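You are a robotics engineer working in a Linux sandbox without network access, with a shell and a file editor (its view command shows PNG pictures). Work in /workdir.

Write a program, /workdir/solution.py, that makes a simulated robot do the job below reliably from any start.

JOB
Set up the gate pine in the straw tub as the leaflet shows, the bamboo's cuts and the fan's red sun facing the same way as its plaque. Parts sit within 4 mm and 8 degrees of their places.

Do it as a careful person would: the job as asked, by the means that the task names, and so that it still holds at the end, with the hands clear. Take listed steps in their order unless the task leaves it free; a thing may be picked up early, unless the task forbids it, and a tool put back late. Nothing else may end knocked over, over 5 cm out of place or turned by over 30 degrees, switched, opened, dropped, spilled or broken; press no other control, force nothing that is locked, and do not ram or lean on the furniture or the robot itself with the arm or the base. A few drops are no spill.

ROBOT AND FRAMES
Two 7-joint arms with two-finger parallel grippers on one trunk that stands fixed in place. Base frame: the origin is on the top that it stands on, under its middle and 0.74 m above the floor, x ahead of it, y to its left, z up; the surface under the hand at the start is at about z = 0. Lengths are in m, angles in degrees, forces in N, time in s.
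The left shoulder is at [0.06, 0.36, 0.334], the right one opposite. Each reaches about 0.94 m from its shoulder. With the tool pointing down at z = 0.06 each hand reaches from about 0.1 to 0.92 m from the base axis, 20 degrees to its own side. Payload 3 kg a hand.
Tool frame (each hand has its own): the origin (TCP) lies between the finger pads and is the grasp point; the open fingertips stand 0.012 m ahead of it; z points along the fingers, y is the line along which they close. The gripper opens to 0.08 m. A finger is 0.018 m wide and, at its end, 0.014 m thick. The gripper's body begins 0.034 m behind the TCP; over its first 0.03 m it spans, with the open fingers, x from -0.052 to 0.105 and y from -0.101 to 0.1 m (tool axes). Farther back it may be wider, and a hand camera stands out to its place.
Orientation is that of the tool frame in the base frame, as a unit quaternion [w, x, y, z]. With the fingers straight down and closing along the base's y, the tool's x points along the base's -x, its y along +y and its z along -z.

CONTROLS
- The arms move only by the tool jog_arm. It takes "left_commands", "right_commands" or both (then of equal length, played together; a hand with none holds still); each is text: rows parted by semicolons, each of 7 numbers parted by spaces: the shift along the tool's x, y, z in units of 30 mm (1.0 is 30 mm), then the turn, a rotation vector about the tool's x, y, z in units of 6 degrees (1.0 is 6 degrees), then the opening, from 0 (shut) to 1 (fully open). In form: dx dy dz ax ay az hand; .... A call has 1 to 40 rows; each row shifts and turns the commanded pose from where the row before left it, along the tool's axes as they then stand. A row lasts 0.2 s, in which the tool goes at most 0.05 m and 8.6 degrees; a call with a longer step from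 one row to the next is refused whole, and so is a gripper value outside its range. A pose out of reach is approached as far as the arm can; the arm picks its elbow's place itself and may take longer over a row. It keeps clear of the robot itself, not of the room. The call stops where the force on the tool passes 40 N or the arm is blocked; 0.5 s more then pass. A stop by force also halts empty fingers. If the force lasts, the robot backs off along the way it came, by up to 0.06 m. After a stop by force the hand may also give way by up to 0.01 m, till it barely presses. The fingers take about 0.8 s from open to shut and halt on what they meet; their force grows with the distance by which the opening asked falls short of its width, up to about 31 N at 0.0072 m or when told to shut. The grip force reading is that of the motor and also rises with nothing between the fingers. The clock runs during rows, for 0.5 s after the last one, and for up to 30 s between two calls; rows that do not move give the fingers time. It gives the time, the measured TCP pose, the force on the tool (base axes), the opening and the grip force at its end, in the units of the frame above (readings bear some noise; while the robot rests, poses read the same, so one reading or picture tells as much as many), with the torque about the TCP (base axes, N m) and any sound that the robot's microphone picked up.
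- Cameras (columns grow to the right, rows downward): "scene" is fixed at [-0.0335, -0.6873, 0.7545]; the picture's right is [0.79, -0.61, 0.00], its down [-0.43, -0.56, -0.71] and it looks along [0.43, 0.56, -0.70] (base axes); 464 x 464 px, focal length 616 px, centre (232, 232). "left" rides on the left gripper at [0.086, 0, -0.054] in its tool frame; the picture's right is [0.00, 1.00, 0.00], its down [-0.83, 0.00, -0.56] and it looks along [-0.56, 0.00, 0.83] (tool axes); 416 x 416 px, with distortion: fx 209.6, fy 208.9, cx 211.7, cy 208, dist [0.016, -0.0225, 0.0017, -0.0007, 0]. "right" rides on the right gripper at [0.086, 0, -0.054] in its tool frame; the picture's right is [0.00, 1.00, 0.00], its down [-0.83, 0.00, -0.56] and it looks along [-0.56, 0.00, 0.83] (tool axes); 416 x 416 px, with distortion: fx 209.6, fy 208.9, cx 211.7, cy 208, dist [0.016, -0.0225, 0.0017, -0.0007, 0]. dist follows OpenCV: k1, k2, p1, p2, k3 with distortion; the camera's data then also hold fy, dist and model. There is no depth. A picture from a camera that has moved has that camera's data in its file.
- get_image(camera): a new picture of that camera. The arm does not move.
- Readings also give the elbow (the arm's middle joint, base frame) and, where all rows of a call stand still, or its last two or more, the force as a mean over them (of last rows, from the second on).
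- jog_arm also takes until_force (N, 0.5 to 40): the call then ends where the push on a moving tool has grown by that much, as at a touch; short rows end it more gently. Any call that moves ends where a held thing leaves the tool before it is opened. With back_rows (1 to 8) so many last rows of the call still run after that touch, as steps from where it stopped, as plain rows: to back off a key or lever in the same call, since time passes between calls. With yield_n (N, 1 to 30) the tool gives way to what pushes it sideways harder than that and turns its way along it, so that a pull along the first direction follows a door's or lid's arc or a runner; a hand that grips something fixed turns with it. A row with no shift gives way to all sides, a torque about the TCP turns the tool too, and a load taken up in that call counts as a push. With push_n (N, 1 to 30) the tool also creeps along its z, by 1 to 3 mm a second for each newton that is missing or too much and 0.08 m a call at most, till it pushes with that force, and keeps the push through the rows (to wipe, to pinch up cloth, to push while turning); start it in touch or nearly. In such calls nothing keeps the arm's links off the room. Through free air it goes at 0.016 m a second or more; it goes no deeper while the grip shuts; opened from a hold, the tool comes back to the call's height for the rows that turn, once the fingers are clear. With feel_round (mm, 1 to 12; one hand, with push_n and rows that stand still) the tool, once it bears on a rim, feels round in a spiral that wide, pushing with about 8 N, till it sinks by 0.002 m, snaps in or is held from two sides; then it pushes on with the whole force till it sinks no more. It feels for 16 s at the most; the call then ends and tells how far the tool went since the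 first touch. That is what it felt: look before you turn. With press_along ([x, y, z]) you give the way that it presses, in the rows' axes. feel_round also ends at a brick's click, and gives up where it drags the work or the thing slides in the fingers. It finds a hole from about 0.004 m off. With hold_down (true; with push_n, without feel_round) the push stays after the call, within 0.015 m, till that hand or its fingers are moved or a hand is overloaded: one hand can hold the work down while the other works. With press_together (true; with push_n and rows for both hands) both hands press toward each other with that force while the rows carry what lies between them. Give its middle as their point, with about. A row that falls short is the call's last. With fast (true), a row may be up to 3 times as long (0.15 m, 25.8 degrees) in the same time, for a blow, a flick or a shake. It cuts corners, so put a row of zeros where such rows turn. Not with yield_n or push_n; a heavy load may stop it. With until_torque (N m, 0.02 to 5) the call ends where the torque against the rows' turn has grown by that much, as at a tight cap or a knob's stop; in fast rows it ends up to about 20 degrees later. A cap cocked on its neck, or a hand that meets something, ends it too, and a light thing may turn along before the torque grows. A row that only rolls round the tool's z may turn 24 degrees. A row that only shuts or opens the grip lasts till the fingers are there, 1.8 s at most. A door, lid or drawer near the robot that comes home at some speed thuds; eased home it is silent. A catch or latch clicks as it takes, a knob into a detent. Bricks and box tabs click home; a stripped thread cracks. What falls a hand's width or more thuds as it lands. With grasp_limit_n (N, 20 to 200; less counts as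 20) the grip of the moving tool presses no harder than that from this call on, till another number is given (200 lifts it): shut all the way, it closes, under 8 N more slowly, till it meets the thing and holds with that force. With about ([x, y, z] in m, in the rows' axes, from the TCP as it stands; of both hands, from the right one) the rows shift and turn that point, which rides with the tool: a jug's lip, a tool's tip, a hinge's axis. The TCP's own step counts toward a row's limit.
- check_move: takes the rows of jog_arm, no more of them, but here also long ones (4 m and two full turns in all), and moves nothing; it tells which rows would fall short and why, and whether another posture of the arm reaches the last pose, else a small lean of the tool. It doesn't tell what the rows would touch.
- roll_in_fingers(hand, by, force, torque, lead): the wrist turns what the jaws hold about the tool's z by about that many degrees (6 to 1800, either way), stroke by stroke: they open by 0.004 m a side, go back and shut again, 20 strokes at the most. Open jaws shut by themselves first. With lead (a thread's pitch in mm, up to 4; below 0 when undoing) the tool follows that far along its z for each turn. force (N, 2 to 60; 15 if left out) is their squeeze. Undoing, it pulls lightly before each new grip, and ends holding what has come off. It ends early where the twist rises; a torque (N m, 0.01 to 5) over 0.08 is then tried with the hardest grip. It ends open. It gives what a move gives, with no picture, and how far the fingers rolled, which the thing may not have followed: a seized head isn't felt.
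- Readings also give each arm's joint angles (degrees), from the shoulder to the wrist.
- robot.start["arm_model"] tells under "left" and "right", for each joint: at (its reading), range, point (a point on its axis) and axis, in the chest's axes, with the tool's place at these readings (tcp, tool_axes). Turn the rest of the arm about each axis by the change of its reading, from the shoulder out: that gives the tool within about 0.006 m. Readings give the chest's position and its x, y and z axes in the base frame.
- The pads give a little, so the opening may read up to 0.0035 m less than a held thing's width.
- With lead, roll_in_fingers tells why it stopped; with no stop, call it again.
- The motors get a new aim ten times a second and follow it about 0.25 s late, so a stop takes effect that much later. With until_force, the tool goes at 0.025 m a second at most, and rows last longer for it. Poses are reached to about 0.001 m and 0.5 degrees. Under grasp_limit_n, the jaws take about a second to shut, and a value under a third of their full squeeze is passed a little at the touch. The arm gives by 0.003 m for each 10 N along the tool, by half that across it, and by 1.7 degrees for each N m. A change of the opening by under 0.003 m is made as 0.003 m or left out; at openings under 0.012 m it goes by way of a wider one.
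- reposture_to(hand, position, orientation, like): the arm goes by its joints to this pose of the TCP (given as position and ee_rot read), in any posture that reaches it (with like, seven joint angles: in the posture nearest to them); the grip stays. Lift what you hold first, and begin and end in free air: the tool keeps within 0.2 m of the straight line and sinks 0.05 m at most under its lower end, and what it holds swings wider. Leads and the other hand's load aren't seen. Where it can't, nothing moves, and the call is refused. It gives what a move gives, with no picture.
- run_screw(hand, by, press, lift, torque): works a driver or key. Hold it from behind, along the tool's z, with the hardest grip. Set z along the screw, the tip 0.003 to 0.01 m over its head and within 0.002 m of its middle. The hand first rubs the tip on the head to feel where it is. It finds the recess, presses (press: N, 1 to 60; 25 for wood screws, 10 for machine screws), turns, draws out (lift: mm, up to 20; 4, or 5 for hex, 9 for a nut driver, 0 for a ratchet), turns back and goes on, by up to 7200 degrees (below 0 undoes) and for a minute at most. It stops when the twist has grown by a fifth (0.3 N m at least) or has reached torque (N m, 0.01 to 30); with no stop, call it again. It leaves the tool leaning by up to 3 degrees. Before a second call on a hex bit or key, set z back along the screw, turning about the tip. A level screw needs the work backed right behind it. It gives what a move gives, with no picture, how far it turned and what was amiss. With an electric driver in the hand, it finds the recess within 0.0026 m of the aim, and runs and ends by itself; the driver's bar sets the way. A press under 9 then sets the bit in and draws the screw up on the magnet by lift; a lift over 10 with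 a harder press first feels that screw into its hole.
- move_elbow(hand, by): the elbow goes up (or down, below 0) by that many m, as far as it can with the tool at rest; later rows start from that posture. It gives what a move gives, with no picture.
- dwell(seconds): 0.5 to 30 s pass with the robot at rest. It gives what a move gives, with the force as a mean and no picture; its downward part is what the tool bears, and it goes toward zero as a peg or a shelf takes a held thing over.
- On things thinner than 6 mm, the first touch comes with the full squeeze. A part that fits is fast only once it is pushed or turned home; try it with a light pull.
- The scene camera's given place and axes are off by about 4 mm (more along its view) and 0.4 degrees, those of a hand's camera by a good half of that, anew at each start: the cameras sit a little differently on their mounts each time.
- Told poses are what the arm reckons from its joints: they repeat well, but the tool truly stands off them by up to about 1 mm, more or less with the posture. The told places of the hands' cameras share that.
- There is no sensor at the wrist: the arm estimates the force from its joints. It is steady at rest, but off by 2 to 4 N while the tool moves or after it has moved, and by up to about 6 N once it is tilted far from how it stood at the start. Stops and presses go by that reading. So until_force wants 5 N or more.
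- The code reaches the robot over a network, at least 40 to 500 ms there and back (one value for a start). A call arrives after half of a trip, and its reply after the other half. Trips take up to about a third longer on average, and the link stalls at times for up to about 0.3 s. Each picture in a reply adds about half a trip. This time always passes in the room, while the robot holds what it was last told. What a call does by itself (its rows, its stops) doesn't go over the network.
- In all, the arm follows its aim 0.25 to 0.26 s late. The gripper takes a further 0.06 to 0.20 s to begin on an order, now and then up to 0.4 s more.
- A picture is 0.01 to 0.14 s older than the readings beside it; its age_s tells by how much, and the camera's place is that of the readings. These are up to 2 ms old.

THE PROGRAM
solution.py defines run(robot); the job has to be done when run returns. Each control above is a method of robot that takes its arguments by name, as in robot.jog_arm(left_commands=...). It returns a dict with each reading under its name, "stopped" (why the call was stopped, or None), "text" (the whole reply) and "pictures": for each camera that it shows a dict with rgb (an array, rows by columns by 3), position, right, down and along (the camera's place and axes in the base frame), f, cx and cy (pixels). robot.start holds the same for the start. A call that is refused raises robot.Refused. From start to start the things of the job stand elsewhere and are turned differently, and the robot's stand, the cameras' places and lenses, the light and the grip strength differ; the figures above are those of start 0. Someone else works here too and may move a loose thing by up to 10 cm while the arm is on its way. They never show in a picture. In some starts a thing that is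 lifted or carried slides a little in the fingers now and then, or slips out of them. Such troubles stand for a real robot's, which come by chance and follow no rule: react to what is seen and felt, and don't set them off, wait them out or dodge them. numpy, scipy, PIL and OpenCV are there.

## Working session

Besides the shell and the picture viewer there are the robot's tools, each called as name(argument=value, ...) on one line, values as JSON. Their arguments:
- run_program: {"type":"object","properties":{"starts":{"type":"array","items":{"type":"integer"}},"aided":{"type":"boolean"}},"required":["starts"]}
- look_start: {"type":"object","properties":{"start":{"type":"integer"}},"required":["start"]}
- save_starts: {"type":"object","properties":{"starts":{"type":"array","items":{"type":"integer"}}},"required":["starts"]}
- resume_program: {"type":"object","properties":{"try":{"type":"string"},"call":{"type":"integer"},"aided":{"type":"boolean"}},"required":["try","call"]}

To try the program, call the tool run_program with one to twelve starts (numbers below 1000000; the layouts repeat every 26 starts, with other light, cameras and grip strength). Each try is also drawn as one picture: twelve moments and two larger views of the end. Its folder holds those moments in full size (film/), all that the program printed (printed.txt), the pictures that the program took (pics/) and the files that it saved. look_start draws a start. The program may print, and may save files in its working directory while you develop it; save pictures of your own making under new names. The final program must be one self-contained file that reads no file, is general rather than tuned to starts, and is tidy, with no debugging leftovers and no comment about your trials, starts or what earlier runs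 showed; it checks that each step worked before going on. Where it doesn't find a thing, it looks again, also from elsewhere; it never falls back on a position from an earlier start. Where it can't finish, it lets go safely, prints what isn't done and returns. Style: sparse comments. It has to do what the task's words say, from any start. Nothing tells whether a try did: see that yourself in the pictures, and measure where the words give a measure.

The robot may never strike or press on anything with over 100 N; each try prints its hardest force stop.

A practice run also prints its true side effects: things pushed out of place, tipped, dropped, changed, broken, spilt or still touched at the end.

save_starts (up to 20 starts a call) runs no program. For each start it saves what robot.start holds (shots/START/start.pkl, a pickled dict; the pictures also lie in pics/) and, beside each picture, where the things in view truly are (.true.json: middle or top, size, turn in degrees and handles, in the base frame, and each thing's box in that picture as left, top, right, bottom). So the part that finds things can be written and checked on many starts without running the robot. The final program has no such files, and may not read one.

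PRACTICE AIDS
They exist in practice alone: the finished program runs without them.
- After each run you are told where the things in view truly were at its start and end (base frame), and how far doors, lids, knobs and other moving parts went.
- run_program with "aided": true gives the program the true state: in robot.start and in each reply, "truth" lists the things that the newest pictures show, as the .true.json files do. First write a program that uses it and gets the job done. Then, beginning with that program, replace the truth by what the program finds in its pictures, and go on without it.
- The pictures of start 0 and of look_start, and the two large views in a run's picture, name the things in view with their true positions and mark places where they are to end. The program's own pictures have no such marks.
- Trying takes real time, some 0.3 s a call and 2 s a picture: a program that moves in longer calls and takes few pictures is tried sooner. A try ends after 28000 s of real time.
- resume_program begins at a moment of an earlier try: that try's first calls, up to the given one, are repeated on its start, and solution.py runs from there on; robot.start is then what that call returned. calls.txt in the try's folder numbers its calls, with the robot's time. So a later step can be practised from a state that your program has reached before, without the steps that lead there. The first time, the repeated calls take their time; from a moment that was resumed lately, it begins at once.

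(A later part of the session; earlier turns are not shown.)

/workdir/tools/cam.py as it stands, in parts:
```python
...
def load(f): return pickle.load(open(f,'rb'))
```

```bash
cd /workdir && cat src/e_cell.py src/e_look.py src/f_grasp.py
```

```text
# ---------------------------------------------------------------- moving

class Cell:
    """The robot, what it knows of the table, and safe moves among those things."""

    def __init__(self, robot):
        self.robot = robot
        self.left, self.right = self.arms = [Arm(name, robot.start) for name in ("left", "right")]
        self.things, self.tub = [], None
        scene = robot.start["pictures"]["scene"]["position"]
        self.fixed = [TABLE, rod(scene - 0.03 * Z, scene + 0.08 * Z, 0.05)] + POST
        self.walls = list(WALLS)
        self.unknown = [UNSEEN]
        self.refused = []

    def other(self, arm):
        return self.right if arm is self.left else self.left

    def surroundings(self, skip=()):
        things = [s for thing in self.things if thing not in skip for s in thing.solids()]
        return self.fixed + self.walls + self.unknown + things

    def obstacles(self, arm, skip=(), partner=None):
        """All that the arm must keep clear of, with the other arm as it stands or in the given posture."""
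        other = self.other(arm)
        body = other.solids() + other.reserved if partner is None else other.solids(partner, OPEN)
        return self.surroundings([*skip, arm.held]) + other.base + body

    def carried(self, arm):
        """The balls of the hand and of what it holds."""
        held = moved(inverse(arm.grip), arm.held.shape) if arm.held else []
        return balls_of(hand_solids(arm.width) + held)

    def note(self, reply):
        for arm in self.arms:
            arm.read(reply)
            if arm.held:
                arm.held.pose = arm.tool @ inverse(arm.grip)
        for arm in self.arms:
            if arm.held and arm.opening == 0 and arm.width < 0.0008:
                part, arm.held = arm.held, None
                part.lost = True
                raise Trouble(f"the {part.kind} slipped out of the {arm.name} hand")
        return reply["stopped"]

    def play(self, arm, rows, **options):
        text = ";".join(" ".join(f"{v:.4f}" for v in [*row, arm.opening]) for row in rows)
        try:
            return self.note(self.robot.jog_arm(**{arm.name + "_commands": text}, **options))
        except self.robot.Refused as refusal:
            raise Trouble(f"the {arm.name} arm refused a move: {refusal}")

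    def jog(self, arm, tools, step=0.015, turn=4 * DEG, **options):
        """Straight moves through the tool poses; gives the reason if the arm was stopped."""
        rows, last = [], arm.tool
        for goal in tools:
            for T in between(last, goal, step, turn):
                D = inverse(last) @ T
                rows.append([*place(D) / 0.03, *to_vector(axes(D)) / (6 * DEG)])
                last = T
        for k in range(0, len(rows), 40):
            stopped = self.play(arm, rows[k:k + 40], **options)
            if stopped:
                return stopped
        return None

    def glide(self, arm, tools, **options):
        """A jog that has to get there."""
        stopped = self.jog(arm, tools, **options)
        if stopped or length(place(arm.tool) - place(tools[-1])) > 0.005:
            raise Trouble(f"the {arm.name} arm did not get through: {stopped}")

    def set_fingers(self, arm, width):
        arm.opening = float(np.clip(width / OPEN, 0, 1))
        self.play(arm, np.zeros((2, 6)))

    def hop(self, arm, q, splits=3):
        T = arm.frames(q)[7]
        x, y, z, w = Rotation.from_matrix(axes(T)).as_quat().tolist()
        try:
            reply = self.robot.reposture_to(hand=arm.name, position=place(T).tolist(),
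                                            orientation=[w, x, y, z], like=(q / DEG).tolist())
        except self.robot.Refused as refusal:
            if not splits:
                self.refused.append((arm, q))
                raise Blocked(f"the {arm.name} arm refused a move: {refusal}")
            self.hop(arm, (arm.q + q) / 2, splits - 1)
            return self.hop(arm, q, splits - 1)
        stopped = self.note(reply)
        if stopped or length(place(arm.tool) - place(T)) > 0.01:
            raise Trouble(f"the {arm.name} arm was stopped on its way: {stopped}")

    def hops(self, arm, start, goal):
        """Splits a joint move until the tool stays near the straight line in each piece."""
        t = np.linspace(0, 1, 15)[:, None]
        p = place(arm.frames(start + t * (goal - start))[7])
        stray, sink = length(p - (p[0] + t * (p[-1] - p[0]))).max(), min(p[0, 2], p[-1, 2]) - p[:, 2].min()
        if stray < 0.12 and sink < 0.025 and abs(goal - start).max() < 170 * DEG:
            return [goal]
        middle = (start + goal) / 2
        return self.hops(arm, start, middle) + self.hops(arm, middle, goal)

    def straight_out(self, arm, q, balls, solids):
        """A short straight move from the posture to where there is more room: its tool pose and posture."""
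        T, room = arm.frames(q)[7], arm.room(q[None], balls, solids)[0]
        if room > 0.04:
            return None, q
        ways = unit(np.array([Z, -T[:3, 2], Z - T[:3, 2], 0.5 * Z + X, 0.5 * Z - X, 0.5 * Z + Y, 0.5 * Z - Y]))
        tools = shifted(T, np.arange(0.01, 0.101, 0.01)[:, None, None] * ways)
        path, good = arm.follow(np.tile(q, (len(ways), 1)), tools, each=True)
        rooms = np.where(good, arm.room(path, balls, solids), -1)
        clear = np.minimum.accumulate(rooms) > room - 0.002
        gain = np.where(clear, np.minimum(rooms, 0.042) - 0.05 * length(place(tools) - place(T)), -1)
        best = np.unravel_index(gain.argmax(), gain.shape)
        return (tools[best], path[best]) if gain[best] > room + 0.004 else (None, q)

    def travel(self, arm, goal):
        """To a posture: straight out of any narrow place, by the joints through free air, and straight in."""
        if joint_distance(arm.q, goal) < 0.01:
            return
        balls, solids = self.carried(arm), self.obstacles(arm)
        out, start = self.straight_out(arm, arm.q, balls, solids)
        into, end = self.straight_out(arm, goal, balls, solids)
        path = joint_path(arm, start, end, balls, solids)
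        if path is None:
            self.refused.append((arm, goal))
            raise Blocked(f"no clear way for the {arm.name} arm")
        if out is not None:
            self.glide(arm, [out])
        for a, b in zip([arm.q] + path, path):
            for q in self.hops(arm, a, b):
                self.hop(arm, q)
        if into is not None:
            self.glide(arm, [arm.frames(goal)[7]])

    def rest(self, arm):
        if joint_distance(arm.q, REST) < 0.15:
            return
        try:
            self.travel(arm, REST)
        except Blocked:
            self.travel(self.other(arm), REST)
            self.travel(arm, REST)

    def shunned(self, arm, q):
        """A price on postures like those that could not be reached."""
        return sum(5 * np.maximum(1 - joint_distance(q, bad) / 0.6, 0) for who, bad in self.refused if who is arm)

    def nearest_posture(self, arm, tools, cost=0.0, margin=0.03, like=None):
        """Of the postures with room to spare at these tool poses, the one that is cheapest to go to."""
        solids, balls = self.obstacles(arm), self.carried(arm)
        keep = np.flatnonzero(gap(tools, balls, solids) > margin)
        q, index = arm.postures(tools[keep], (14 if len(keep) > 20 else 5) * DEG)
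        price = np.broadcast_to(cost, len(tools))[keep[index]] + joint_distance(q, arm.q if like is None else like) \
            + 0.4 * joint_distance(q, REST) + 2 * (1 - arm.ease(q)) + self.shunned(arm, q)
        order = np.argsort(price)
        for k in range(0, min(len(order), 3000), 150):
            some = order[k:k + 150]
            good = np.flatnonzero(arm.room(q[some], balls, solids) > margin * 0.8)
            if len(good):
                return q[some[good[0]]], price[some[good[0]]]
        return None, np.inf


# ---------------------------------------------------------------- looking

CAMERA = pose((0.086, 0, -0.054), np.c_[Y, unit(np.array([-0.827, 0, -0.562])), unit(np.array([-0.562, 0, 0.827]))])


def aimed(at, target, roll):
    """Tool poses that put the hand's camera at a place and the target above the fingers in its picture."""
    along = unit(target - at)
    level = unit(np.cross(along, X) + 1e-6 * Y)
    R = np.stack([level, np.cross(along, level), along], -1) @ rot(2, roll) @ rot(0, -10 * DEG)
    return pose(at, R) @ inverse(CAMERA)


def landmarks(thing):
    """Points of a thing that a good view shows."""
    kind = thing.kind
    if kind == "tub":
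        points = np.array([hole for name, hole in HOLES.items() if name != "ring"])
    elif kind == "ring":
        points = circle(RING_RADIUS, n=8)
    else:
        whole = POLES[kind] if kind in POLES else FAN_LENGTH if kind == "fan" else SPRIGS[kind][1]
        points = np.array([0, 0.05, 0.15, 0.3, 0.5, 0.75, 0.85, 0.97])[:, None] * whole * Z
    return apply(thing.pose, points)


class Viewer(Cell):
    def in_sight(self, eyes, points, solids):
        """For each eye and point, whether nothing hides it."""
        way = eyes[:, None] - points
        reach = np.minimum(np.arange(0.012, 0.36, 0.008), length(way)[..., None] - 0.01)
        ray = points[:, None] + unit(way)[:, :, None] * reach[..., None]
        return distance(ray, solids, 0.004).min(-1) > 0.002

    def view(self, arm, thing, before=()):
        """A posture from which the arm's camera sees the thing well, from another side than before; its price."""
        points, axis = landmarks(thing), thing.pose[:3, 2]
        other = self.other(arm)
        solids = self.surroundings([thing]) + other.base + other.solids()
        points = points[distance(points, [s for t in self.things if t is not thing for s in t.solids()], 0.01) > -0.002]
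        target = (points.min(0) + points.max(0)) / 2
        reach = max(0.15, 1.7 * length(points - target).max())
        up, around, far = product((-10, 8, 24, 40, 56, 72), range(0, 360, 15), (1, 1.3, 1.7)).T
        ways = rot(2, around * DEG) @ rot(1, -up * DEG) @ X
        eyes = target + reach * far[:, None] * ways
        cost = 14 * (1 - self.in_sight(eyes, points, solids).mean(-1)) + 3 * (far - 1) + 2 * (up < 20)
        along = abs(ways @ axis)
        cost += 10 * np.maximum(0.75 - along, 0) if thing.kind in ("tub", "ring") else 10 * np.maximum(along - 0.7, 0)
        if (thing.kind in POLES or thing.kind == "fan") and not before:
            cost += 4 * np.maximum(0.6 + ways @ thing.pose[:3, 1], 0)
        for eye in before:
            across = [unit(v - (v @ axis)[..., None] * axis) for v in (ways, eye - target)]
            apart = angle_between(ways, eye - target) if thing.kind in ("tub", "ring") else angle_between(*across)
            cost += 10 * np.maximum(0.85 - np.sin(apart), 0)
        cost[gap(pose(eyes), np.array([[0, 0, 0, 0.02]]), self.obstacles(arm)) < 0.03] = np.inf
        order = np.argsort(cost)[:np.isfinite(cost).sum()]
        for some in np.split(order, [50, 130]):
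            pick, roll = product(some, range(0, 360, 30)).reshape(-1, 2).T
            pick = pick.astype(int)
            tools = aimed(eyes[pick], target, roll * DEG)
            seen = apply(inverse(tools @ CAMERA), points)
            u, v = seen[..., 0] / seen[..., 2], seen[..., 1] / seen[..., 2]
            outside = ((abs(u) > 0.85) | (v < -0.85) | (v > np.where(abs(u) < 0.2, 0.6, 0.22))).mean(-1)
            q, price = self.nearest_posture(arm, tools, cost[pick] + 14 * outside)
            if q is not None:
                return q, price
        return None, np.inf

    def examine(self, thing, arm=None, count=2):
        """Pictures of the thing from different sides, by the given arm or the one better placed."""
        shots = []
        for _ in range(count + 2):
            if len(shots) == count:
                break
            before = [shot.eye for shot in shots]
            free = [arm] if arm else [a for a in self.arms if not a.held]
            (q, price), viewer = min(((self.view(a, thing, before), a) for a in free), key=lambda v: v[0][1])
            if q is None:
                break
            try:
                if not viewer.held and viewer.width < 0.07:
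                    self.rest(viewer) if viewer.room(viewer.q[None], hand_balls(OPEN), self.obstacles(viewer)) < 0.01 else None
                    self.set_fingers(viewer, OPEN)
                self.travel(viewer, q)
            except Blocked as trouble:
                print("VIEW", trouble)
                continue
            shots.append(self.snap(viewer))
        if not shots:
            raise Trouble(f"no view of the {thing.kind}")
        return shots


# ---------------------------------------------------------------- planning grips

TURN_ANGLES = np.arange(0, 360, 10) * DEG
TURNS = spin(TURN_ANGLES)
APPROACH, RETREAT, HOVER = 0.065, 0.035, 0.012
GAPE, LOOSE = 0.014, 0.008
HANDOVER_PRICE, DROP_PRICE = 3.0, 60.0

# Tool poses in the part's frame, by style and by turn about the part's axis.
Grips = namedtuple("Grips", "poses width cost")
Way = namedtuple("Way", "arm grip width start track price")


def grip_styles(part):
    """Rows of: pose, width between the fingers, cost for each turn."""
    def style(point, lean, roll, short, width, cost=0.0, tilt=0):
        R = rot(1, (lean + 180) * DEG) @ rot(2, roll * DEG) @ rot(1, tilt * DEG)
        return back(pose(point, R), short), width, cost + 0 * TURN_ANGLES

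    kind = part.kind
    if kind == "ring":
        for lean, roll, tilt in product((0, 56, 64, 72, 80), (90, -90), (-20, 0, 20)):
            yield style(RING_RADIUS * X, lean, roll, 0.003 if lean else 0.0075, 2 * ROPE_RADIUS, abs(tilt) / 20, tilt)
    elif kind in POLES:
        whole = POLES[kind]
        heights = np.r_[whole - 0.031, np.arange(whole - CUT_HEIGHT, 0.02, -0.022)]
        for height, lean, roll in product(heights, (25, 38, 50, 64, 77, 90, 110), (0, 180)):
            reach = whole - CUT_HEIGHT / 2 * (1 + abs(np.cos(TURN_ANGLES))) - height
            cost = np.where(reach > 0.002, 0.4 * (reach < 0.008), np.inf)
            yield style(height * Z, lean, roll, 0.004 * (lean > 60), 2 * POLE_RADIUS, cost)
    else:
        for height, lean, roll in product(np.arange(part.stem - 0.01, 0.009, -0.012), range(60, 136, 15), (0, 180)):
            yield style(height * Z, lean, roll, 0.003, 2 * STEM_RADIUS, 0.2)
            if height < 0.03 or height > part.stem - 0.02 or kind == "fan":
                yield style(height * Z, lean, roll, 0.0075, 2 * STEM_RADIUS, 1.0)
    if kind == "fan":
        flat = np.where(abs(np.sin(TURN_ANGLES)) < 0.01, 0, np.inf)
        for lean, roll, short in product(range(0, 91, 15), (0, 180), (0.003, 0.014)):
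            yield style((FAN_LENGTH - 0.016) * Z, lean, roll, short, BLADE, flat if lean > 40 or short < 0.01 else np.inf)
    if kind in SPRIGS:
        stem, whole, radius = SPRIGS[kind]
        middle, half = (stem + whole) / 2 * Z, (whole - stem) / 2
        for lean, roll in product((15, 30, 42, 54, 66, 78, 90, 110), (0, 180)):
            yield style(middle, lean, roll, 0.002, 2 * radius, 0.6)
        for skew, roll, tilt in product((-58, -44, -28, 28, 44, 58), (0, 180), (0, 13, 26)):
            extra = max(half - radius, 0) * abs(np.sin(skew * DEG))
            yield style(middle, 90, roll + skew, 0.002, 2 * (radius + extra), 1.5 + 200 * extra, tilt)


def all_grips(part):
    poses, width, cost = map(np.array, zip(*grip_styles(part)))
    poses, width = TURNS @ poses[:, None], np.repeat(width[:, None], len(TURNS), 1)
    cost[hand_gap(poses, width + LOOSE, part.shape) < 0.0025] = np.inf
    keep = np.isfinite(cost).any(1)
    return Grips(poses[keep], width[keep], cost[keep])


def pinch(room):
    """The price of having little room."""
    return np.where(room > 0.002, 5 * np.maximum(1 - room / 0.014, 0) ** 2, np.inf)


def crowding(grips, grip, width):
    """The price of having one hand at each of the grips while the other has the given one."""
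    live = np.isfinite(grips.cost)
    poses, widths = grips.poses[live], grips.width[live] + GAPE
    room = np.min([hand_gap(back(poses, by), widths, moved(back(grip, own), hand_solids(width + GAPE)))
                   for by, own in ((0, 0), (0.025, 0), (0, 0.025))], axis=0)
    apart = angle_between(poses[:, :3, 2], grip[:3, 2])
    price = np.full(live.shape, np.inf)
    price[live] = pinch(room) + np.maximum(110 * DEG - apart, 0)
    return price


def any_turn(price, part):
    return np.broadcast_to(price.min(1, keepdims=True), price.shape) if part.round else price


def cheapest(price, count):
    """Indices of some cheap grips that are not much alike."""
    price = price.copy()
    for _ in range(count):
        style, turn = np.unravel_index(price.argmin(), price.shape)
        if np.isinf(price[style, turn]):
            break
        yield style, turn
        price[style, np.cos(TURN_ANGLES - TURN_ANGLES[turn])[:price.shape[1]] > 0.8] += 2
        price[style, turn] = np.inf
        price[max(style - 4, 0):style + 5] += 0.4


class Options:
    """One track of straight tool moves for each grip; tracks are priced roughly and checked on demand."""

    def __init__(self, arm, grips, tracks, gapes, solids):
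        self.arm, self.grips, self.gapes, self.solids = arm, grips, gapes, solids
        self.tracks = tracks.reshape(len(tracks), -1, 4, 4)
        self.ways = {}
        live = np.flatnonzero(np.isfinite(grips.cost))
        room = np.full(len(live), 0.05)
        for step in np.argsort(self.tracks[:, 0, 2, 3]):
            tools, widths = self.tracks[step, live], grips.width.flat[live] + gapes[step]
            ends = 0.01 if step in (0, len(tracks) - 1) else 0
            room = np.minimum(room, hand_gap(tools, widths, solids[1:] + arm.base) - ends)
            good = (room > 0.002) & (hand_gap(tools, widths, solids[:1]) > 0.0002)
            live, room = live[good], room[good]
        self.cost = np.full(grips.cost.size, np.inf)
        self.cost[live] = grips.cost.flat[live] + pinch(room)
        q, index = arm.postures(self.tracks[len(tracks) // 2, live], 20 * DEG)
        price = np.full(grips.cost.size, np.inf)
        np.minimum.at(price, live[index], self.posture_cost(q, arm.link_room(q, solids)))
        self.price = (price + self.cost).reshape(grips.cost.shape)

    def posture_cost(self, q, room):
        tight = np.where(room > 0.012, 80 * np.maximum(0.035 - room, 0), np.inf)
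        return 0.3 * joint_distance(q, REST) + 3 * (1 - self.arm.ease(q)) + tight

    def way(self, index):
        """The checked way for a grip, or None; its price is put right."""
        k = np.ravel_multi_index(index, self.price.shape)
        if k not in self.ways:
            arm, track, width = self.arm, self.tracks[:, k], self.grips.width[index]
            hand = hand_balls(width + GAPE)
            q = now = arm.postures(track[:1])[0]
            price = np.zeros(len(q))
            for step in range(len(track)):
                if not len(q):
                    break
                path, good = arm.follow(now, between(track[max(step - 1, 0)], track[step], 0.025, 8 * DEG))
                now = path[-1]
                room = np.minimum(arm.link_room(now, self.solids), arm.own_room(now, hand))
                price = np.maximum(price, self.posture_cost(now, room))
                q, now, price = (v[good & np.isfinite(price)] for v in (q, now, price))
            self.price[index] = total = price.min(initial=np.inf) + self.cost[k]
            self.ways[k] = Way(arm, self.grips.poses[index], width, q[price.argmin()], track, total) if len(q) else None
        return self.ways[k]

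    def best(self, extra=0.0):
        """Index of the cheapest grip that holds up, or None."""
        for _ in range(200):
            total = self.price + extra
            index = np.unravel_index(total.argmin(), total.shape)
            if np.isinf(total[index]):
                break
            known = np.ravel_multi_index(index, total.shape) in self.ways
            if self.way(index) and known:
                return index
        return None


class Planner(Watcher):
    def pick_options(self, arm, part, grips):
        tools = part.pose @ grips.poses
        upright = part.pose[2, 2] > 0.9 and part.kind != "ring"
        rise = part.pose[:3, 2] * 0.06 if upright else 0.07 * Z
        level = abs(tools[..., 2, 2:3]) < 0.7
        first = shifted(back(tools, np.where(level[..., 0], RETREAT + 0.01, APPROACH)), level * 0.03 * Z)
        tracks = np.array([first, back(tools, RETREAT), back(tools, 0.015), tools,
                           shifted(tools, rise / 2), shifted(tools, rise)])
        return Options(arm, grips, tracks, [GAPE] * 4 + [0] * 2, self.obstacles(arm, [part], REST))

    def seat(self, part):
        return self.tub.pose @ pose(HOLES[part.hole] - part.depth * Z)

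    def place_options(self, arm, part, grips):
        solids = self.obstacles(arm, [part], REST)
        seated = self.seat(part) @ grips.poses
        live, drop = np.isfinite(grips.cost), np.zeros(grips.cost.shape)
        heights = np.arange(0, part.most_drop + 0.001, 0.005)
        room = np.array([hand_gap(shifted(seated[live], h * Z), grips.width[live] + LOOSE, solids) for h in heights])
        drop[live] = heights[(DROP_PRICE * heights[:, None] + pinch(room)).argmin(0)]
        tools = shifted(seated, drop[..., None] * Z)
        if part.kind == "ring":
            above = shifted(seated, (self.highest() + HOVER + 0.005 - TUB_TOP) * Z)
            aside = shifted(above, 0.025 * Z)
        else:
            above = shifted(seated, (part.depth + HOVER) * Z)
            aside = shifted(above, axes(self.tub.pose) @ (0.022 * unit(HOLES[part.hole] * [1, 1, 0]) + 0.025 * Z))
        down = [pose(place(above) + t * (place(tools) - place(above)), axes(tools)) for t in (0, 0.33, 0.66)]
        out = -tools[..., :3, 2]
        out = np.where(place(grips.poses)[..., 2:] > part.stem, unit(out + 1.5 * Z), out)
        away = [shifted(tools, out * by) for by in (0, 0.015, RETREAT)]
        tracks = np.array([aside] + down + away + [shifted(away[-1], 0.025 * Z)])
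        grips = grips._replace(cost=grips.cost + DROP_PRICE * drop)
        return Options(arm, grips, tracks, [0] * 4 + [LOOSE] * 4, solids)

    def highest(self):
        return max([TUB_TOP] + [t.pose[2, 3] + POLES[t.kind] for t in self.things if t.kind in POLES and t.done])

    def worth(self, part, grips, places, arm, relays):
        """For each grip of the arm, the price of placing the part from it with so many handovers at most."""
        for _ in range(4):
            for index in list(cheapest(places[arm].price, 5)):
                places[arm].way(index)
        price = places[arm].price
        if relays:
            onward = self.worth(part, grips, places, self.other(arm), relays - 1)
            for index in cheapest(onward[:, :1] if part.round else onward, 6):
                relay = crowding(grips, grips.poses[index], grips.width[index]) + onward[index]
                price = np.minimum(price, relay + HANDOVER_PRICE + grips.cost)
        return any_turn(price, part)

    def plan_pick(self, part):
        """The pick that leads to the part's place most easily, and the whole price."""
        grips = all_grips(part)
        picks = {arm: self.pick_options(arm, part, grips) for arm in self.arms}
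        places = {arm: self.place_options(arm, part, grips) for arm in self.arms}
        best = None, np.inf
        for relays, arm in itertools.product(range(3), self.arms):
            if best[1] < 2 + HANDOVER_PRICE * relays:
                break
            worth = self.worth(part, grips, places, arm, relays)
            for _ in range(40):
                index = picks[arm].best(worth)
                if index is None or relays:
                    break
                before = worth[index]
                places[arm].way((index[0], places[arm].price[index[0]].argmin()) if part.round else index)
                worth = any_turn(places[arm].price, part).copy()
                if worth[index] <= before:
                    break
            if index is not None and picks[arm].price[index] + worth[index] < best[1]:
                best = picks[arm].way(index), picks[arm].price[index] + worth[index]
        return best

    def plan_place(self, arm):
        part = arm.held
        poses = (TURNS if part.round else TURNS[:1]) @ arm.grip[None, None]
        places = self.place_options(arm, part, Grips(poses, np.full(poses.shape[:2], arm.span), np.zeros(poses.shape[:2])))
        index = places.best()
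        return None if index is None else places.way(index)

    def plan_handover(self, giver):
        """The giver's posture and the taker's way for passing the part on towards its place."""
        part, taker = giver.held, self.other(giver)
        grips = all_grips(part)
        places = {arm: self.place_options(arm, part, grips) for arm in self.arms}
        crowded = crowding(grips, giver.grip, giver.span)
        for relays in range(3):
            price = crowded + self.worth(part, grips, places, taker, relays)
            for index in cheapest(price, 8):
                last = (index[0], places[taker].price[index[0]].argmin()) if part.round else index
                found = (relays or places[taker].way(last)) and self.meeting(giver, taker, grips.poses[index])
                if found:
                    return found[0], Way(taker, grips.poses[index], grips.width[index], found[1], None, price[index])
        return None, None

    def meeting(self, giver, taker, taking):
        """Postures of both arms, in free air, from which the taker can close in on its grip."""
        grip = giver.grip
        across = unit(grip[:3, 2] - taking[:3, 2])
        level = unit(np.cross(across, np.eye(3)[np.argmin(abs(across))]))
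        x, z, swing, yaw = product((0.36, 0.48), (0.4, 0.48), range(0, 360, 20), (-30, 0, 30)).T
        R = rot(2, (yaw + 90 * giver.side - 90) * DEG) @ rot(1, swing * DEG) \
            @ np.array([np.cross(across, level), across, level])
        where = pose(np.c_[x, 0 * x, z], R) @ pose(-(place(grip) + place(taking)) / 2)
        hand, best = hand_balls(0.05), []
        for arm, tools in ((giver, where @ grip), (taker, back(where @ taking, APPROACH))):
            solids = self.surroundings([giver.held]) + self.other(arm).base
            q, index = arm.postures(tools, 20 * DEG)
            price = 0.3 * joint_distance(q, REST) + 3 * (1 - arm.ease(q))
            price[(gap(tools, hand, solids)[index] < 0.04) | (arm.link_room(q, solids) < 0.04)] = np.inf
            least, posture = np.full(len(tools), np.inf), np.zeros((len(tools), 7))
            order = np.argsort(-price)
            least[index[order]], posture[index[order]] = price[order], q[order]
            best.append((least, posture))
        total = best[0][0] + best[1][0]
        for k in np.argsort(total)[:12]:
            if np.isinf(total[k]):
                break
            give, take = best[0][1][k], best[1][1][k]
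            path, near = taker.follow(take, between(back(where[k] @ taking, APPROACH), where[k] @ taking, 0.025, 1))
            away = giver.follow(give, between(where[k] @ grip, back(where[k] @ grip, APPROACH), 0.025, 1))[1]
            apart = min(taker.link_room(path, giver.solids(give)).min(), giver.link_room(give, taker.solids(path[-1])))
            if near and away and min(apart, giver.own_room(give, hand), taker.own_room(take, hand)) > 0.025:
                return give, take
        return None
```

```bash
cd /workdir && cat src/g_job.py tools/stub.py tools/truth.py tools/spy.py tools/mk.sh tools/cam.py tools/mos.py tools/fake.py tools/fakerun.py
```

```text
# ---------------------------------------------------------------- the job

class Job(Planner):
    def take(self, part, way, track):
        """Closes in along the track and grips."""
        arm = way.arm
        self.glide(arm, track, step=0.005, until_force=12)
        self.set_fingers(arm, 0)
        if arm.width < 0.0008 or abs(arm.width + 0.0015 - way.width) > 0.005 + 0.12 * way.width:
            width = arm.width
            self.set_fingers(arm, way.width + GAPE)
            self.jog(arm, track[-2::-1])
            raise Trouble(f"the {part.kind} was not between the fingers ({width})")
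        arm.held, arm.grip, arm.span = part, inverse(part.pose) @ arm.tool, arm.width + 0.0015

    def fetch(self, part):
        self.locate(part)
        way, price = self.plan_pick(part)
        if way is None:
            raise Trouble(f"no grip for the {part.kind}")
        print(f"{part.kind}: pick {way.arm.name} price {price:.1f}", np.round(place(way.grip) * 1000), round(np.arccos(-way.grip[2, 2]) / DEG))
        arm, planned = way.arm, part.pose
        self.rest(self.other(arm))
        self.set_fingers(arm, way.width + GAPE)
        self.travel(arm, way.start)
        if not self.stays(arm, part):
            raise Trouble(f"the {part.kind} has moved")
        track = part.pose @ inverse(planned) @ way.track
        self.take(part, way, track[:4])
        self.glide(arm, track[4:], step=0.008)

    def hand_over(self, giver):
        part, taker = giver.held, self.other(giver)
        for _ in range(3):
            posture, way = self.plan_handover(giver)
            if way is None:
                raise Trouble(f"no way to pass the {part.kind} on")
            print("   handover", taker.name, np.round(place(way.grip) * 1000), round(np.arccos(-way.grip[2, 2]) / DEG), f"{way.price:.1f}")
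            self.rest(taker)
            self.travel(giver, posture)
            if self.gauge(giver) < 0.006:
                break
        tool = part.pose @ way.grip
        track = back(tool, np.array([APPROACH, 0.02, 0]))
        self.set_fingers(taker, way.width + GAPE)
        start = self.nearest_posture(taker, track[:1], margin=0.012, like=way.start)[0]
        if start is None:
            raise Trouble(f"the {taker.name} arm does not reach the {part.kind}")
        self.travel(taker, start)
        self.take(part, way, track)
        giver.held = None
        self.set_fingers(giver, giver.span + GAPE)
        self.glide(giver, [back(giver.tool, APPROACH)], step=0.008)

    def insert(self, arm, way):
        """Brings the held part over its place, lets the other camera gauge it there, and lowers it."""
        part, observer = arm.held, self.other(arm)
        self.rest(observer)
        self.travel(arm, way.start)
        path = arm.follow(arm.q, way.track[1:])[0]
        arm.reserved = [s for q in path[::2] for s in arm.solids(q)]
        # The part's poses along the track, in the tub's frame.
        stages = inverse(self.tub.pose) @ way.track @ inverse(arm.grip)
        if self.gauge(arm) > 0.008:
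            return False

        def tool(stage):
            return self.tub.pose @ stages[stage] @ arm.grip

        self.glide(arm, [tool(1)], step=0.005, until_force=10)
        self.glide(arm, [tool(1)])
        self.gauge(arm, fresh=False)
        stopped = self.jog(arm, [tool(1), shifted(tool(4), -0.002 * Z)], step=0.005, until_force=8)
        short = arm.tool[2, 3] - tool(4)[2, 3]
        print("   insert", bool(stopped), f"short {short * 1000:.1f}", arm.force, "drop", np.round(1000 * (stages[4][2, 3] - HOLES[part.hole][2] + part.depth)))
        if short > 0.01:
            self.glide(arm, [tool(1)])
            raise Trouble(f"the {part.kind} did not go in")
        arm.held = None
        self.set_fingers(arm, arm.span + LOOSE)
        part.pose = self.seat(part)
        self.glide(arm, [arm.tool @ inverse(way.track[4]) @ T for T in way.track[5:]], step=0.005)
        return True

    def deliver(self, part):
        for _ in range(6):
            arm = next(a for a in self.arms if a.held is part)
            way = self.plan_place(arm)
            print("   place", arm.name, way and round(way.price, 1))
            if way is None:
                self.hand_over(arm)
            elif self.insert(arm, way):
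                return
        raise Trouble(f"the {part.kind} could not be brought to its place")

    def install(self, part, hole):
        part.hole = hole
        for _ in range(4):
            try:
                if not any(arm.held is part for arm in self.arms):
                    self.fetch(part)
                self.deliver(part)
                for arm in self.arms:
                    arm.reserved = []
                self.check(part)
                part.done = True
                return True
            except Trouble as trouble:
                print("TROUBLE", trouble)
                for arm in self.arms:
                    arm.reserved = []
        return False

    def front_poles(self, medium, short):
        """The two front poles in the order that leaves the hands more room."""
        prices = []
        for first, second in ((medium, short), (short, medium)):
            first.hole, second.hole = first.kind, second.kind
            price, stood = self.plan_pick(first)[1], first.pose
            first.pose = self.seat(first)
            prices.append((price + self.plan_pick(second)[1], len(prices), first, second))
            first.pose = stood
        return min(prices)[2:]

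    def work(self):
        self.survey()

        def all_of(kind):
            return [thing for thing in self.things if thing.kind == kind]

        self.install(all_of("tall pole")[0], "tall pole")
        for pole in self.front_poles(all_of("medium pole")[0], all_of("short pole")[0]):
            self.install(pole, pole.kind)
        self.install(all_of("ring")[0], "ring")
        for pine, hole in zip(all_of("pine"), ("left pine", "right pine")):
            self.install(pine, hole)
        for kind in ("fan", "cabbage", "berry"):
            self.install(all_of(kind)[0], kind)
        for arm in self.arms:
            self.rest(arm)


def run(robot):
    Job(robot).work()
import pickle
LOG=[]
class Shot:
    def __init__(s,pic): s.eye=np.array(pic['position']); s.pic=pic
class Watcher(Viewer):
    truth=[]; tag=''
    def snap(self,arm):
        r=self.robot.get_image(camera=arm.name); self.truth=merge_truth(self.truth,r.get('truth')); self.now=r.get('truth')
        LOG.append(dict(tag=self.tag,arm=arm.name,pic=r['pictures'][arm.name],truth=list(self.truth),now=self.now,tool={a.name:a.tool for a in self.arms},q={a.name:a.q for a in self.arms},width={a.name:a.width for a in self.arms},
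                        things=[(t.kind,t.pose,t.done,[a.name for a in self.arms if a.held is t]) for t in self.things]))
        return Shot(r['pictures'][arm.name])
    def survey(self):
        c=self; c.truth=merge_truth([],c.robot.start['truth']); c.tag='survey'
        for a in c.arms: c.jog(a,[shifted(a.tool,[-.03,0,max(.4-a.tool[2,3],0)])],step=.04)
        for a in c.arms: c.rest(a)
        for a in c.arms:
            s=-a.side
            for at,to,roll in (((.33,.24*s,.48),(.22,.22*s,0),180),((.38,.33*s,.5),(.42,.33*s,0),0),((.45,.07*s,.5),(.43,.05*s,0),0)):
                d=np.array([-30,-15,0,15,30]); q,_=c.nearest_posture(a,aimed(np.array([at]*5),np.array(to),(d+roll)*DEG),abs(d)/30)
                c.travel(a,q); c.snap(a)
            c.rest(a)
        c.things=[Thing(*true_pose(t)) for t in c.truth]; c.unknown=[]; c.tub=[t for t in c.things if t.kind=='tub'][0]
        pot=[t for t in c.things if t.kind=='pot']; tw=[t for t in c.things if t.kind=='twine']
        d=place(pot[0].pose)-[.66,.53,0] if pot else place(tw[0].pose)-[.66,-.51,0] if tw else np.zeros(3)
        c.walls=[box((.8+d[0],1.5),(-1.5,1.5),(0,2)),box((-1,1),(.685+d[1],1.5),(0,2))]
        c.tag='cal'
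        for a in c.arms: c.examine(c.tub,a,3); c.rest(a)
    def from_truth(self,thing):
        Ts=[true_pose(t)[1] for t in self.now if KINDS.get(t['name'])==thing.kind]
        if not Ts: return 1.
        T=min(Ts,key=lambda T:length(place(T)-place(thing.pose))); d=length(place(T)-place(thing.pose))
        if thing.round and abs(T[2,2])>.9 and thing.kind!='ring': T=pose(place(T),axes(thing.pose))
        thing.pose=T; return d
    def locate(self,thing):
        self.tag='locate '+thing.kind
        if thing.lost:
            for a in self.arms: self.rest(a); self.snap(a); self.from_truth(thing)
            thing.lost=False
        self.examine(thing); self.from_truth(thing)
    def stays(self,arm,thing):
        self.tag='stays '+thing.kind; self.snap(arm); return self.from_truth(thing)<.004
    def gauge(self,holder,fresh=True):
        self.tag='gauge '+holder.held.kind; o=self.other(holder); part=holder.held
        if fresh: self.examine(part,o)
        else: self.snap(o)
        ts=[t for t in self.now if KINDS.get(t['name'])==part.kind]
        half=0 if part.kind=='ring' else ts[0]['size'][2]/2 if ts else 0
        mid=apply(part.pose,half*Z[None])[0]
        if not ts: return 0
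        t=min(ts,key=lambda t:length(mid-t['centre'])); d=np.array(t['centre'])-mid
        print('   gauge',part.kind,np.round(d*1000),'tilt',t['tilt'],round(np.arccos(part.pose[2,2])/DEG),'yaw',t['yaw'],round(heading(part.pose)/DEG))
        if length(d)>.002: part.pose=shifted(part.pose,d); holder.grip=inverse(part.pose)@holder.tool
        return length(d)*(length(d)>.002)
    def check(self,part,arm=None):
        self.tag='check '+part.kind; self.examine(part,arm); self.from_truth(part)
        t=min([t for t in self.now if KINDS.get(t['name'])==part.kind],key=lambda t:length(place(part.pose)[:2]-t['centre'][:2]))
        print('   placed',part.kind,np.round((place(part.pose)-place(self.seat(part)))*1000),'tilt',t['tilt'],'yaw',round(wrap(t['yaw']*DEG-heading(self.tub.pose))/DEG))
def finish(robot):
    pickle.dump(dict(log=LOG,start=robot.start),open('data.pkl','wb'))
KINDS={'straw tub':'tub','tall bamboo pole':'tall pole','medium bamboo pole':'medium pole','short bamboo pole':'short pole','straw rope ring':'ring','pine sprig':'pine','berry sprig':'berry','ornamental cabbage':'cabbage','gold fan':'fan','leaflet':'leaflet','sprig stand':'sprig stand','pole stand':'pole stand','clay flower pot':'pot','twine ball':'twine'}
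def true_pose(t):
    k=KINDS[t['name']]; R=rot(2,t['yaw']*DEG)@rot(0,t['tilt']*DEG); c=np.array(t['centre'],float)
    off={'tub':[0,.003,-.0375],'ring':[0,0,0]}.get(k,[0,0,-t['size'][2]/2])
    return k,pose(c+R@off,R)
def merge_truth(old,new):
    out=list(old)
    for t in new or []:
        if t['name'] not in KINDS: continue
        same=[o for o in out if o['name']==t['name']]
        if t['name']=='pine sprig':
            same=[o for o in same if np.linalg.norm(np.array(o['centre'])-t['centre'])<.03]
        out=[o for o in out if not any(o is s for s in same)]+[t]
    return out
class Spy:
    """dev only: logs every call"""
    def __init__(s,r): s.r=r; s.start=r.start; s.Refused=r.Refused; s.f=open('spy.txt','w'); s.n=0
    def __getattr__(s,name):
        def call(**k):
            short={a:(v if not isinstance(v,str) or len(v)<60 else '%d rows'%(v.count(';')+1)) for a,v in k.items() if a not in('position','orientation')}
            if 'like' in short: short['like']=np.round(short['like']).astype(int).tolist()
            try: r=getattr(s.r,name)(**k)
            except s.Refused as e: s.f.write(f'- {name} {short} REFUSED {e}\n'); raise
            s.n+=1; h=k.get('hand') or ('left' if 'left_commands' in k else 'right')
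            more='' if name=='get_image' else f"t={r['time_s']} p={r[h+'_position']} q={np.round(r[h+'_joint angles']).astype(int).tolist()} w={r[h+'_gripper_width']} F={r[h+'_force']} {r.get('sound') or ''} {r['stopped'] or ''}"
            s.f.write(f'{s.n} {name} {short} {more}\n'); s.f.flush(); return r
        return call
_print=print
SPY=[]
def print(*a):
    _print(*a)
    if SPY: SPY[0].f.write('## '+' '.join(map(str,a))+'\n')
def run(robot):
    SPY[:]=[Spy(robot)]
    try: Job(SPY[0]).work()
    finally: finish(robot)
#!/bin/bash
cd /workdir; cat src/a_geom.py src/b_arm.py src/c_things.py src/e_cell.py src/e_look.py tools/truth.py tools/stub.py src/f_grasp.py src/g_job.py tools/spy.py > solution.py
import numpy as np, cv2, pickle, glob
def K(p): return np.array([[p['f'],0,p['cx']],[0,p.get('fy',p['f']),p['cy']],[0,0,1.]])
def Rc(p): return np.c_[p['right'],p['down'],p['along']]
def proj(p,X):
    X=np.asarray(X,float); sh=X.shape[:-1]
    d=(X.reshape(-1,3)-p['position'])@Rc(p)
    return cv2.projectPoints(d,np.zeros(3),np.zeros(3),K(p),np.array(p.get('dist',[0]*5),float))[0].reshape(sh+(2,))
def rays(p,uv):
    n=cv2.undistortPoints(np.asarray(uv,float).reshape(-1,1,2),K(p),np.array(p.get('dist',[0]*5),float)).reshape(-1,2)
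    return np.c_[n,np.ones(len(n))]@Rc(p).T
def onz(p,uv,z):
    d=rays(p,uv); return p['position']+d*((z-p['position'][2])/d[:,2])[:,None]
def ortho(p,o,ex,ey,w,h,res):
    u,v=np.meshgrid((np.arange(w)-w/2)*res,(np.arange(h)-h/2)*res)
    m=proj(p,np.array(o)+u[...,None]*np.array(ex)+v[...,None]*np.array(ey)).astype('f4')
    return cv2.remap(p['rgb'],m[...,0],m[...,1],cv2.INTER_CUBIC)
def grid(im,res,step=.01):
    im=im.copy(); h,w=im.shape[:2]; o=im.copy()
    for k in range(-60,61):
        x=int(round(w/2+k*step/res)); y=int(round(h/2+k*step/res)); c=(255,0,0) if k==0 else (0,255,255) if k%5==0 else (0,120,255)
        cv2.line(o,(x,0),(x,h),c,1); cv2.line(o,(0,y),(w,y),c,1)
    return cv2.addWeighted(im,.7,o,.3,0)
def load(f): return pickle.load(open(f,'rb'))
import sys
from PIL import Image
# mos.py out cols scale rot files...
out,cols,sc,rot=sys.argv[1],int(sys.argv[2]),float(sys.argv[3]),int(sys.argv[4]); fs=sys.argv[5:]
ims=[Image.open(f).convert('RGB').rotate(rot) for f in fs]
w=int(max(i.width for i in ims)*sc); h=int(max(i.height for i in ims)*sc)
W=Image.new('RGB',(w*cols,h*((len(ims)+cols-1)//cols)))
for k,i in enumerate(ims): W.paste(i.resize((int(i.width*sc),int(i.height*sc)),Image.LANCZOS),(k%cols*w,k//cols*h))
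W.save(out)
# kinematic stand-in for the robot (no physics, no pictures); exec after the sources
import pickle, json
def layout(s):
    T=[]
    for c in ['scene','left','right']:
        T=merge_truth(T,json.load(open(f'/workdir/shots/{s}/pics/000_{c}.true.json'))['things'])
    return T
class Fake:
    class Refused(Exception): pass
    def __init__(s,n,truth=None):
        s.start=pickle.load(open(f'/workdir/shots/{n}/start.pkl','rb')); s.truth=truth or layout(n); s.start['truth']=s.truth
        s.arms={h:Arm(h,s.start) for h in('left','right')}; s.t=0; s.calls=0; s.pics=0
    def reply(s):
        s.calls+=1; r={'stopped':None,'time_s':s.t,'text':''}
        for h,a in s.arms.items():
            T=a.frames(a.q)[7]; x,y,z,w=Rotation.from_matrix(axes(T)).as_quat()
            r.update({h+'_position':place(T),h+'_ee_rot':[w,x,y,z],h+'_joint angles':a.q/DEG,h+'_gripper_width':a.width,h+'_force':[0,0,0]})
        return r
    def jog_arm(s,left_commands=None,right_commands=None,**k):
        for h,c in(('left',left_commands),('right',right_commands)):
            if not c: continue
            a=s.arms[h]; T=a.frames(a.q)[7]
            for row in c.split(';'):
                v=np.array(row.split(),float); T=T@pose(v[:3]*.03,to_matrix(v[3:6]*6*DEG)); s.t+=.2
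                q,g=a.follow(a.q,[T,T]); a.q=q[-1]; a.width=max(v[6]*.08,s.minw[h])
                if not g: print('FAKE: jog falls short',h,np.round(a.q/DEG))
        s.t+=.7; return s.reply()
    def reposture_to(s,hand,position,orientation,like):
        a=s.arms[hand]; q=np.array(like)*DEG; s.t+=.9+abs(q-a.q).max()/DEG/43; a.q=q; return s.reply()
    def get_image(s,camera):
        s.pics+=1; a=s.arms[camera]; C=a.frames(a.q)[7]@CAMERA; p=dict(s.start['pictures'][camera]); p.update(position=place(C),right=C[:3,0],down=C[:3,1],along=C[:3,2])
        return {'pictures':{camera:p},'truth':s.truth}
import sys,time,os
os.chdir('/tmp')
def from_truth(self,thing): return 0.
Watcher.from_truth=from_truth
def gauge(self,holder,fresh=True):
    if fresh: self.examine(holder.held,self.other(holder))
    return 0
Watcher.gauge=gauge
Watcher.check=lambda self,part,arm=None: self.examine(part,arm)
_take=Job.take
def take(self,part,way,track):
    self.robot.minw[way.arm.name]=way.width-.0015; _take(self,part,way,track)
Job.take=take
_inst=Job.install
Job.install=lambda self,part,hole: _inst(self,part,hole)
for n in sys.argv[1:]:
    t=time.time(); f=Fake(int(n)); f.minw={'left':0,'right':0}
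    try: run(f)
    except IndexError: print('missing part')
    print('==',n,'cpu %.0f robot %.0f calls %d pics %d'%(time.time()-t,f.t,f.calls,f.pics))
```

```bash
cd /workdir && ls runs runs/014_start52 runs/014_start52/pics | head -120; python3 - <<'E'
import pickle
d=pickle.load(open('runs/014_start52/data.pkl','rb')) if False else None
E
grep -c . runs/014_start52/spy.txt
```

```text
runs:
002_start1
004_start2
005_start1
006_start4
007_start30
008_start30
009_start30
009_start33
009_start35
009_start37
009_start39
009_start42
009_start46
009_start49
009_start50
009_start51
010_start0
011_start0
012_start56
013_start56
014_start52
014_start53
014_start59
014_start64

runs/014_start52:
calls.txt
data.pkl
film
film.png
pics
printed.txt
solution.py
spy.txt

runs/014_start52/pics:
000_left.json
000_left.png
000_right.json
000_right.png
000_scene.json
000_scene.png
007_left.json
007_left.png
011_left.json
011_left.png
015_left.json
015_left.png
019_right.json
019_right.png
022_right.json
022_right.png
024_right.json
024_right.png
029_left.json
029_left.png
032_left.json
032_left.png
034_left.json
034_left.png
041_right.json
041_right.png
043_right.json
043_right.png
046_right.json
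046_right.png
051_left.json
051_left.png
055_left.json
055_left.png
061_left.json
061_left.png
075_right.json
075_right.png
080_right.json
080_right.png
083_right.json
083_right.png
104_left.json
104_left.png
107_right.json
107_right.png
116_left.json
116_left.png
122_left.json
122_left.png
130_left.json
130_left.png
141_right.json
141_right.png
146_right.json
146_right.png
168_left.json
168_left.png
173_left.json
173_left.png
176_left.json
176_left.png
185_right.json
185_right.png
188_left.json
188_left.png
194_left.json
194_left.png
198_left.json
198_left.png
208_left.json
208_left.png
224_right.json
224_right.png
226_right.json
226_right.png
229_right.json
229_right.png
238_left.json
238_left.png
242_left.json
242_left.png
247_right.json
604
```

```bash
cd /workdir && python3 tools/mos.py view/a.png 4 1 0 $(ls runs/014_start52/pics/*.png | head -12)
```

```text
(no output)
```

View /workdir/view/a.png

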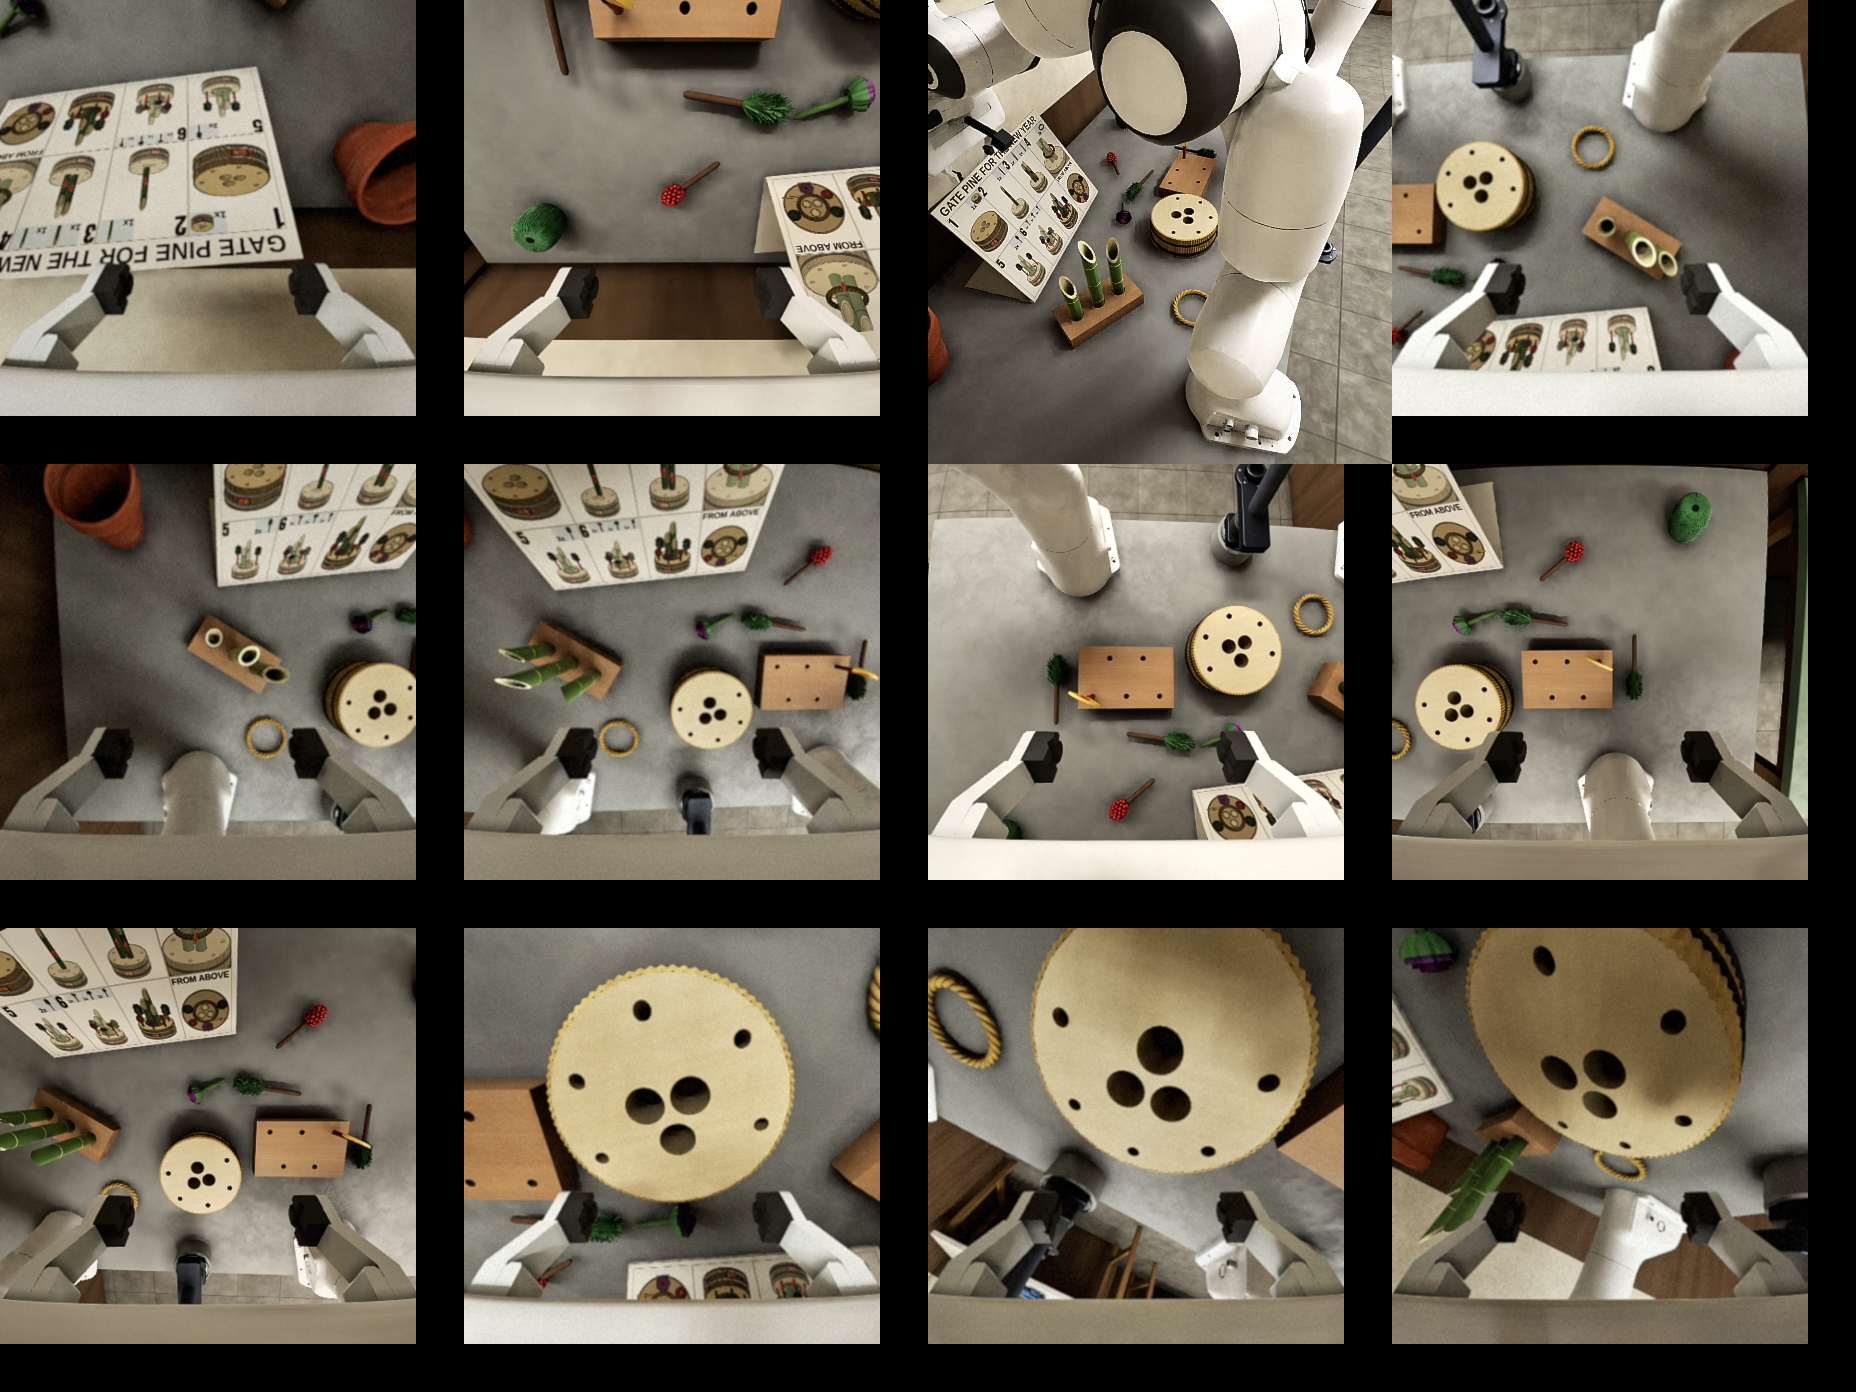

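```bash
cd /workdir && python3 tools/mos.py view/a.png 5 0.9 0 $(ls runs/014_start52/pics/*.png | tail -n +16 | head -20); python3 tools/mos.py view/b.png 5 0.9 0 $(ls runs/014_start52/pics/*.png | tail -n +36 | head -25)
```

```text
(no output)
```

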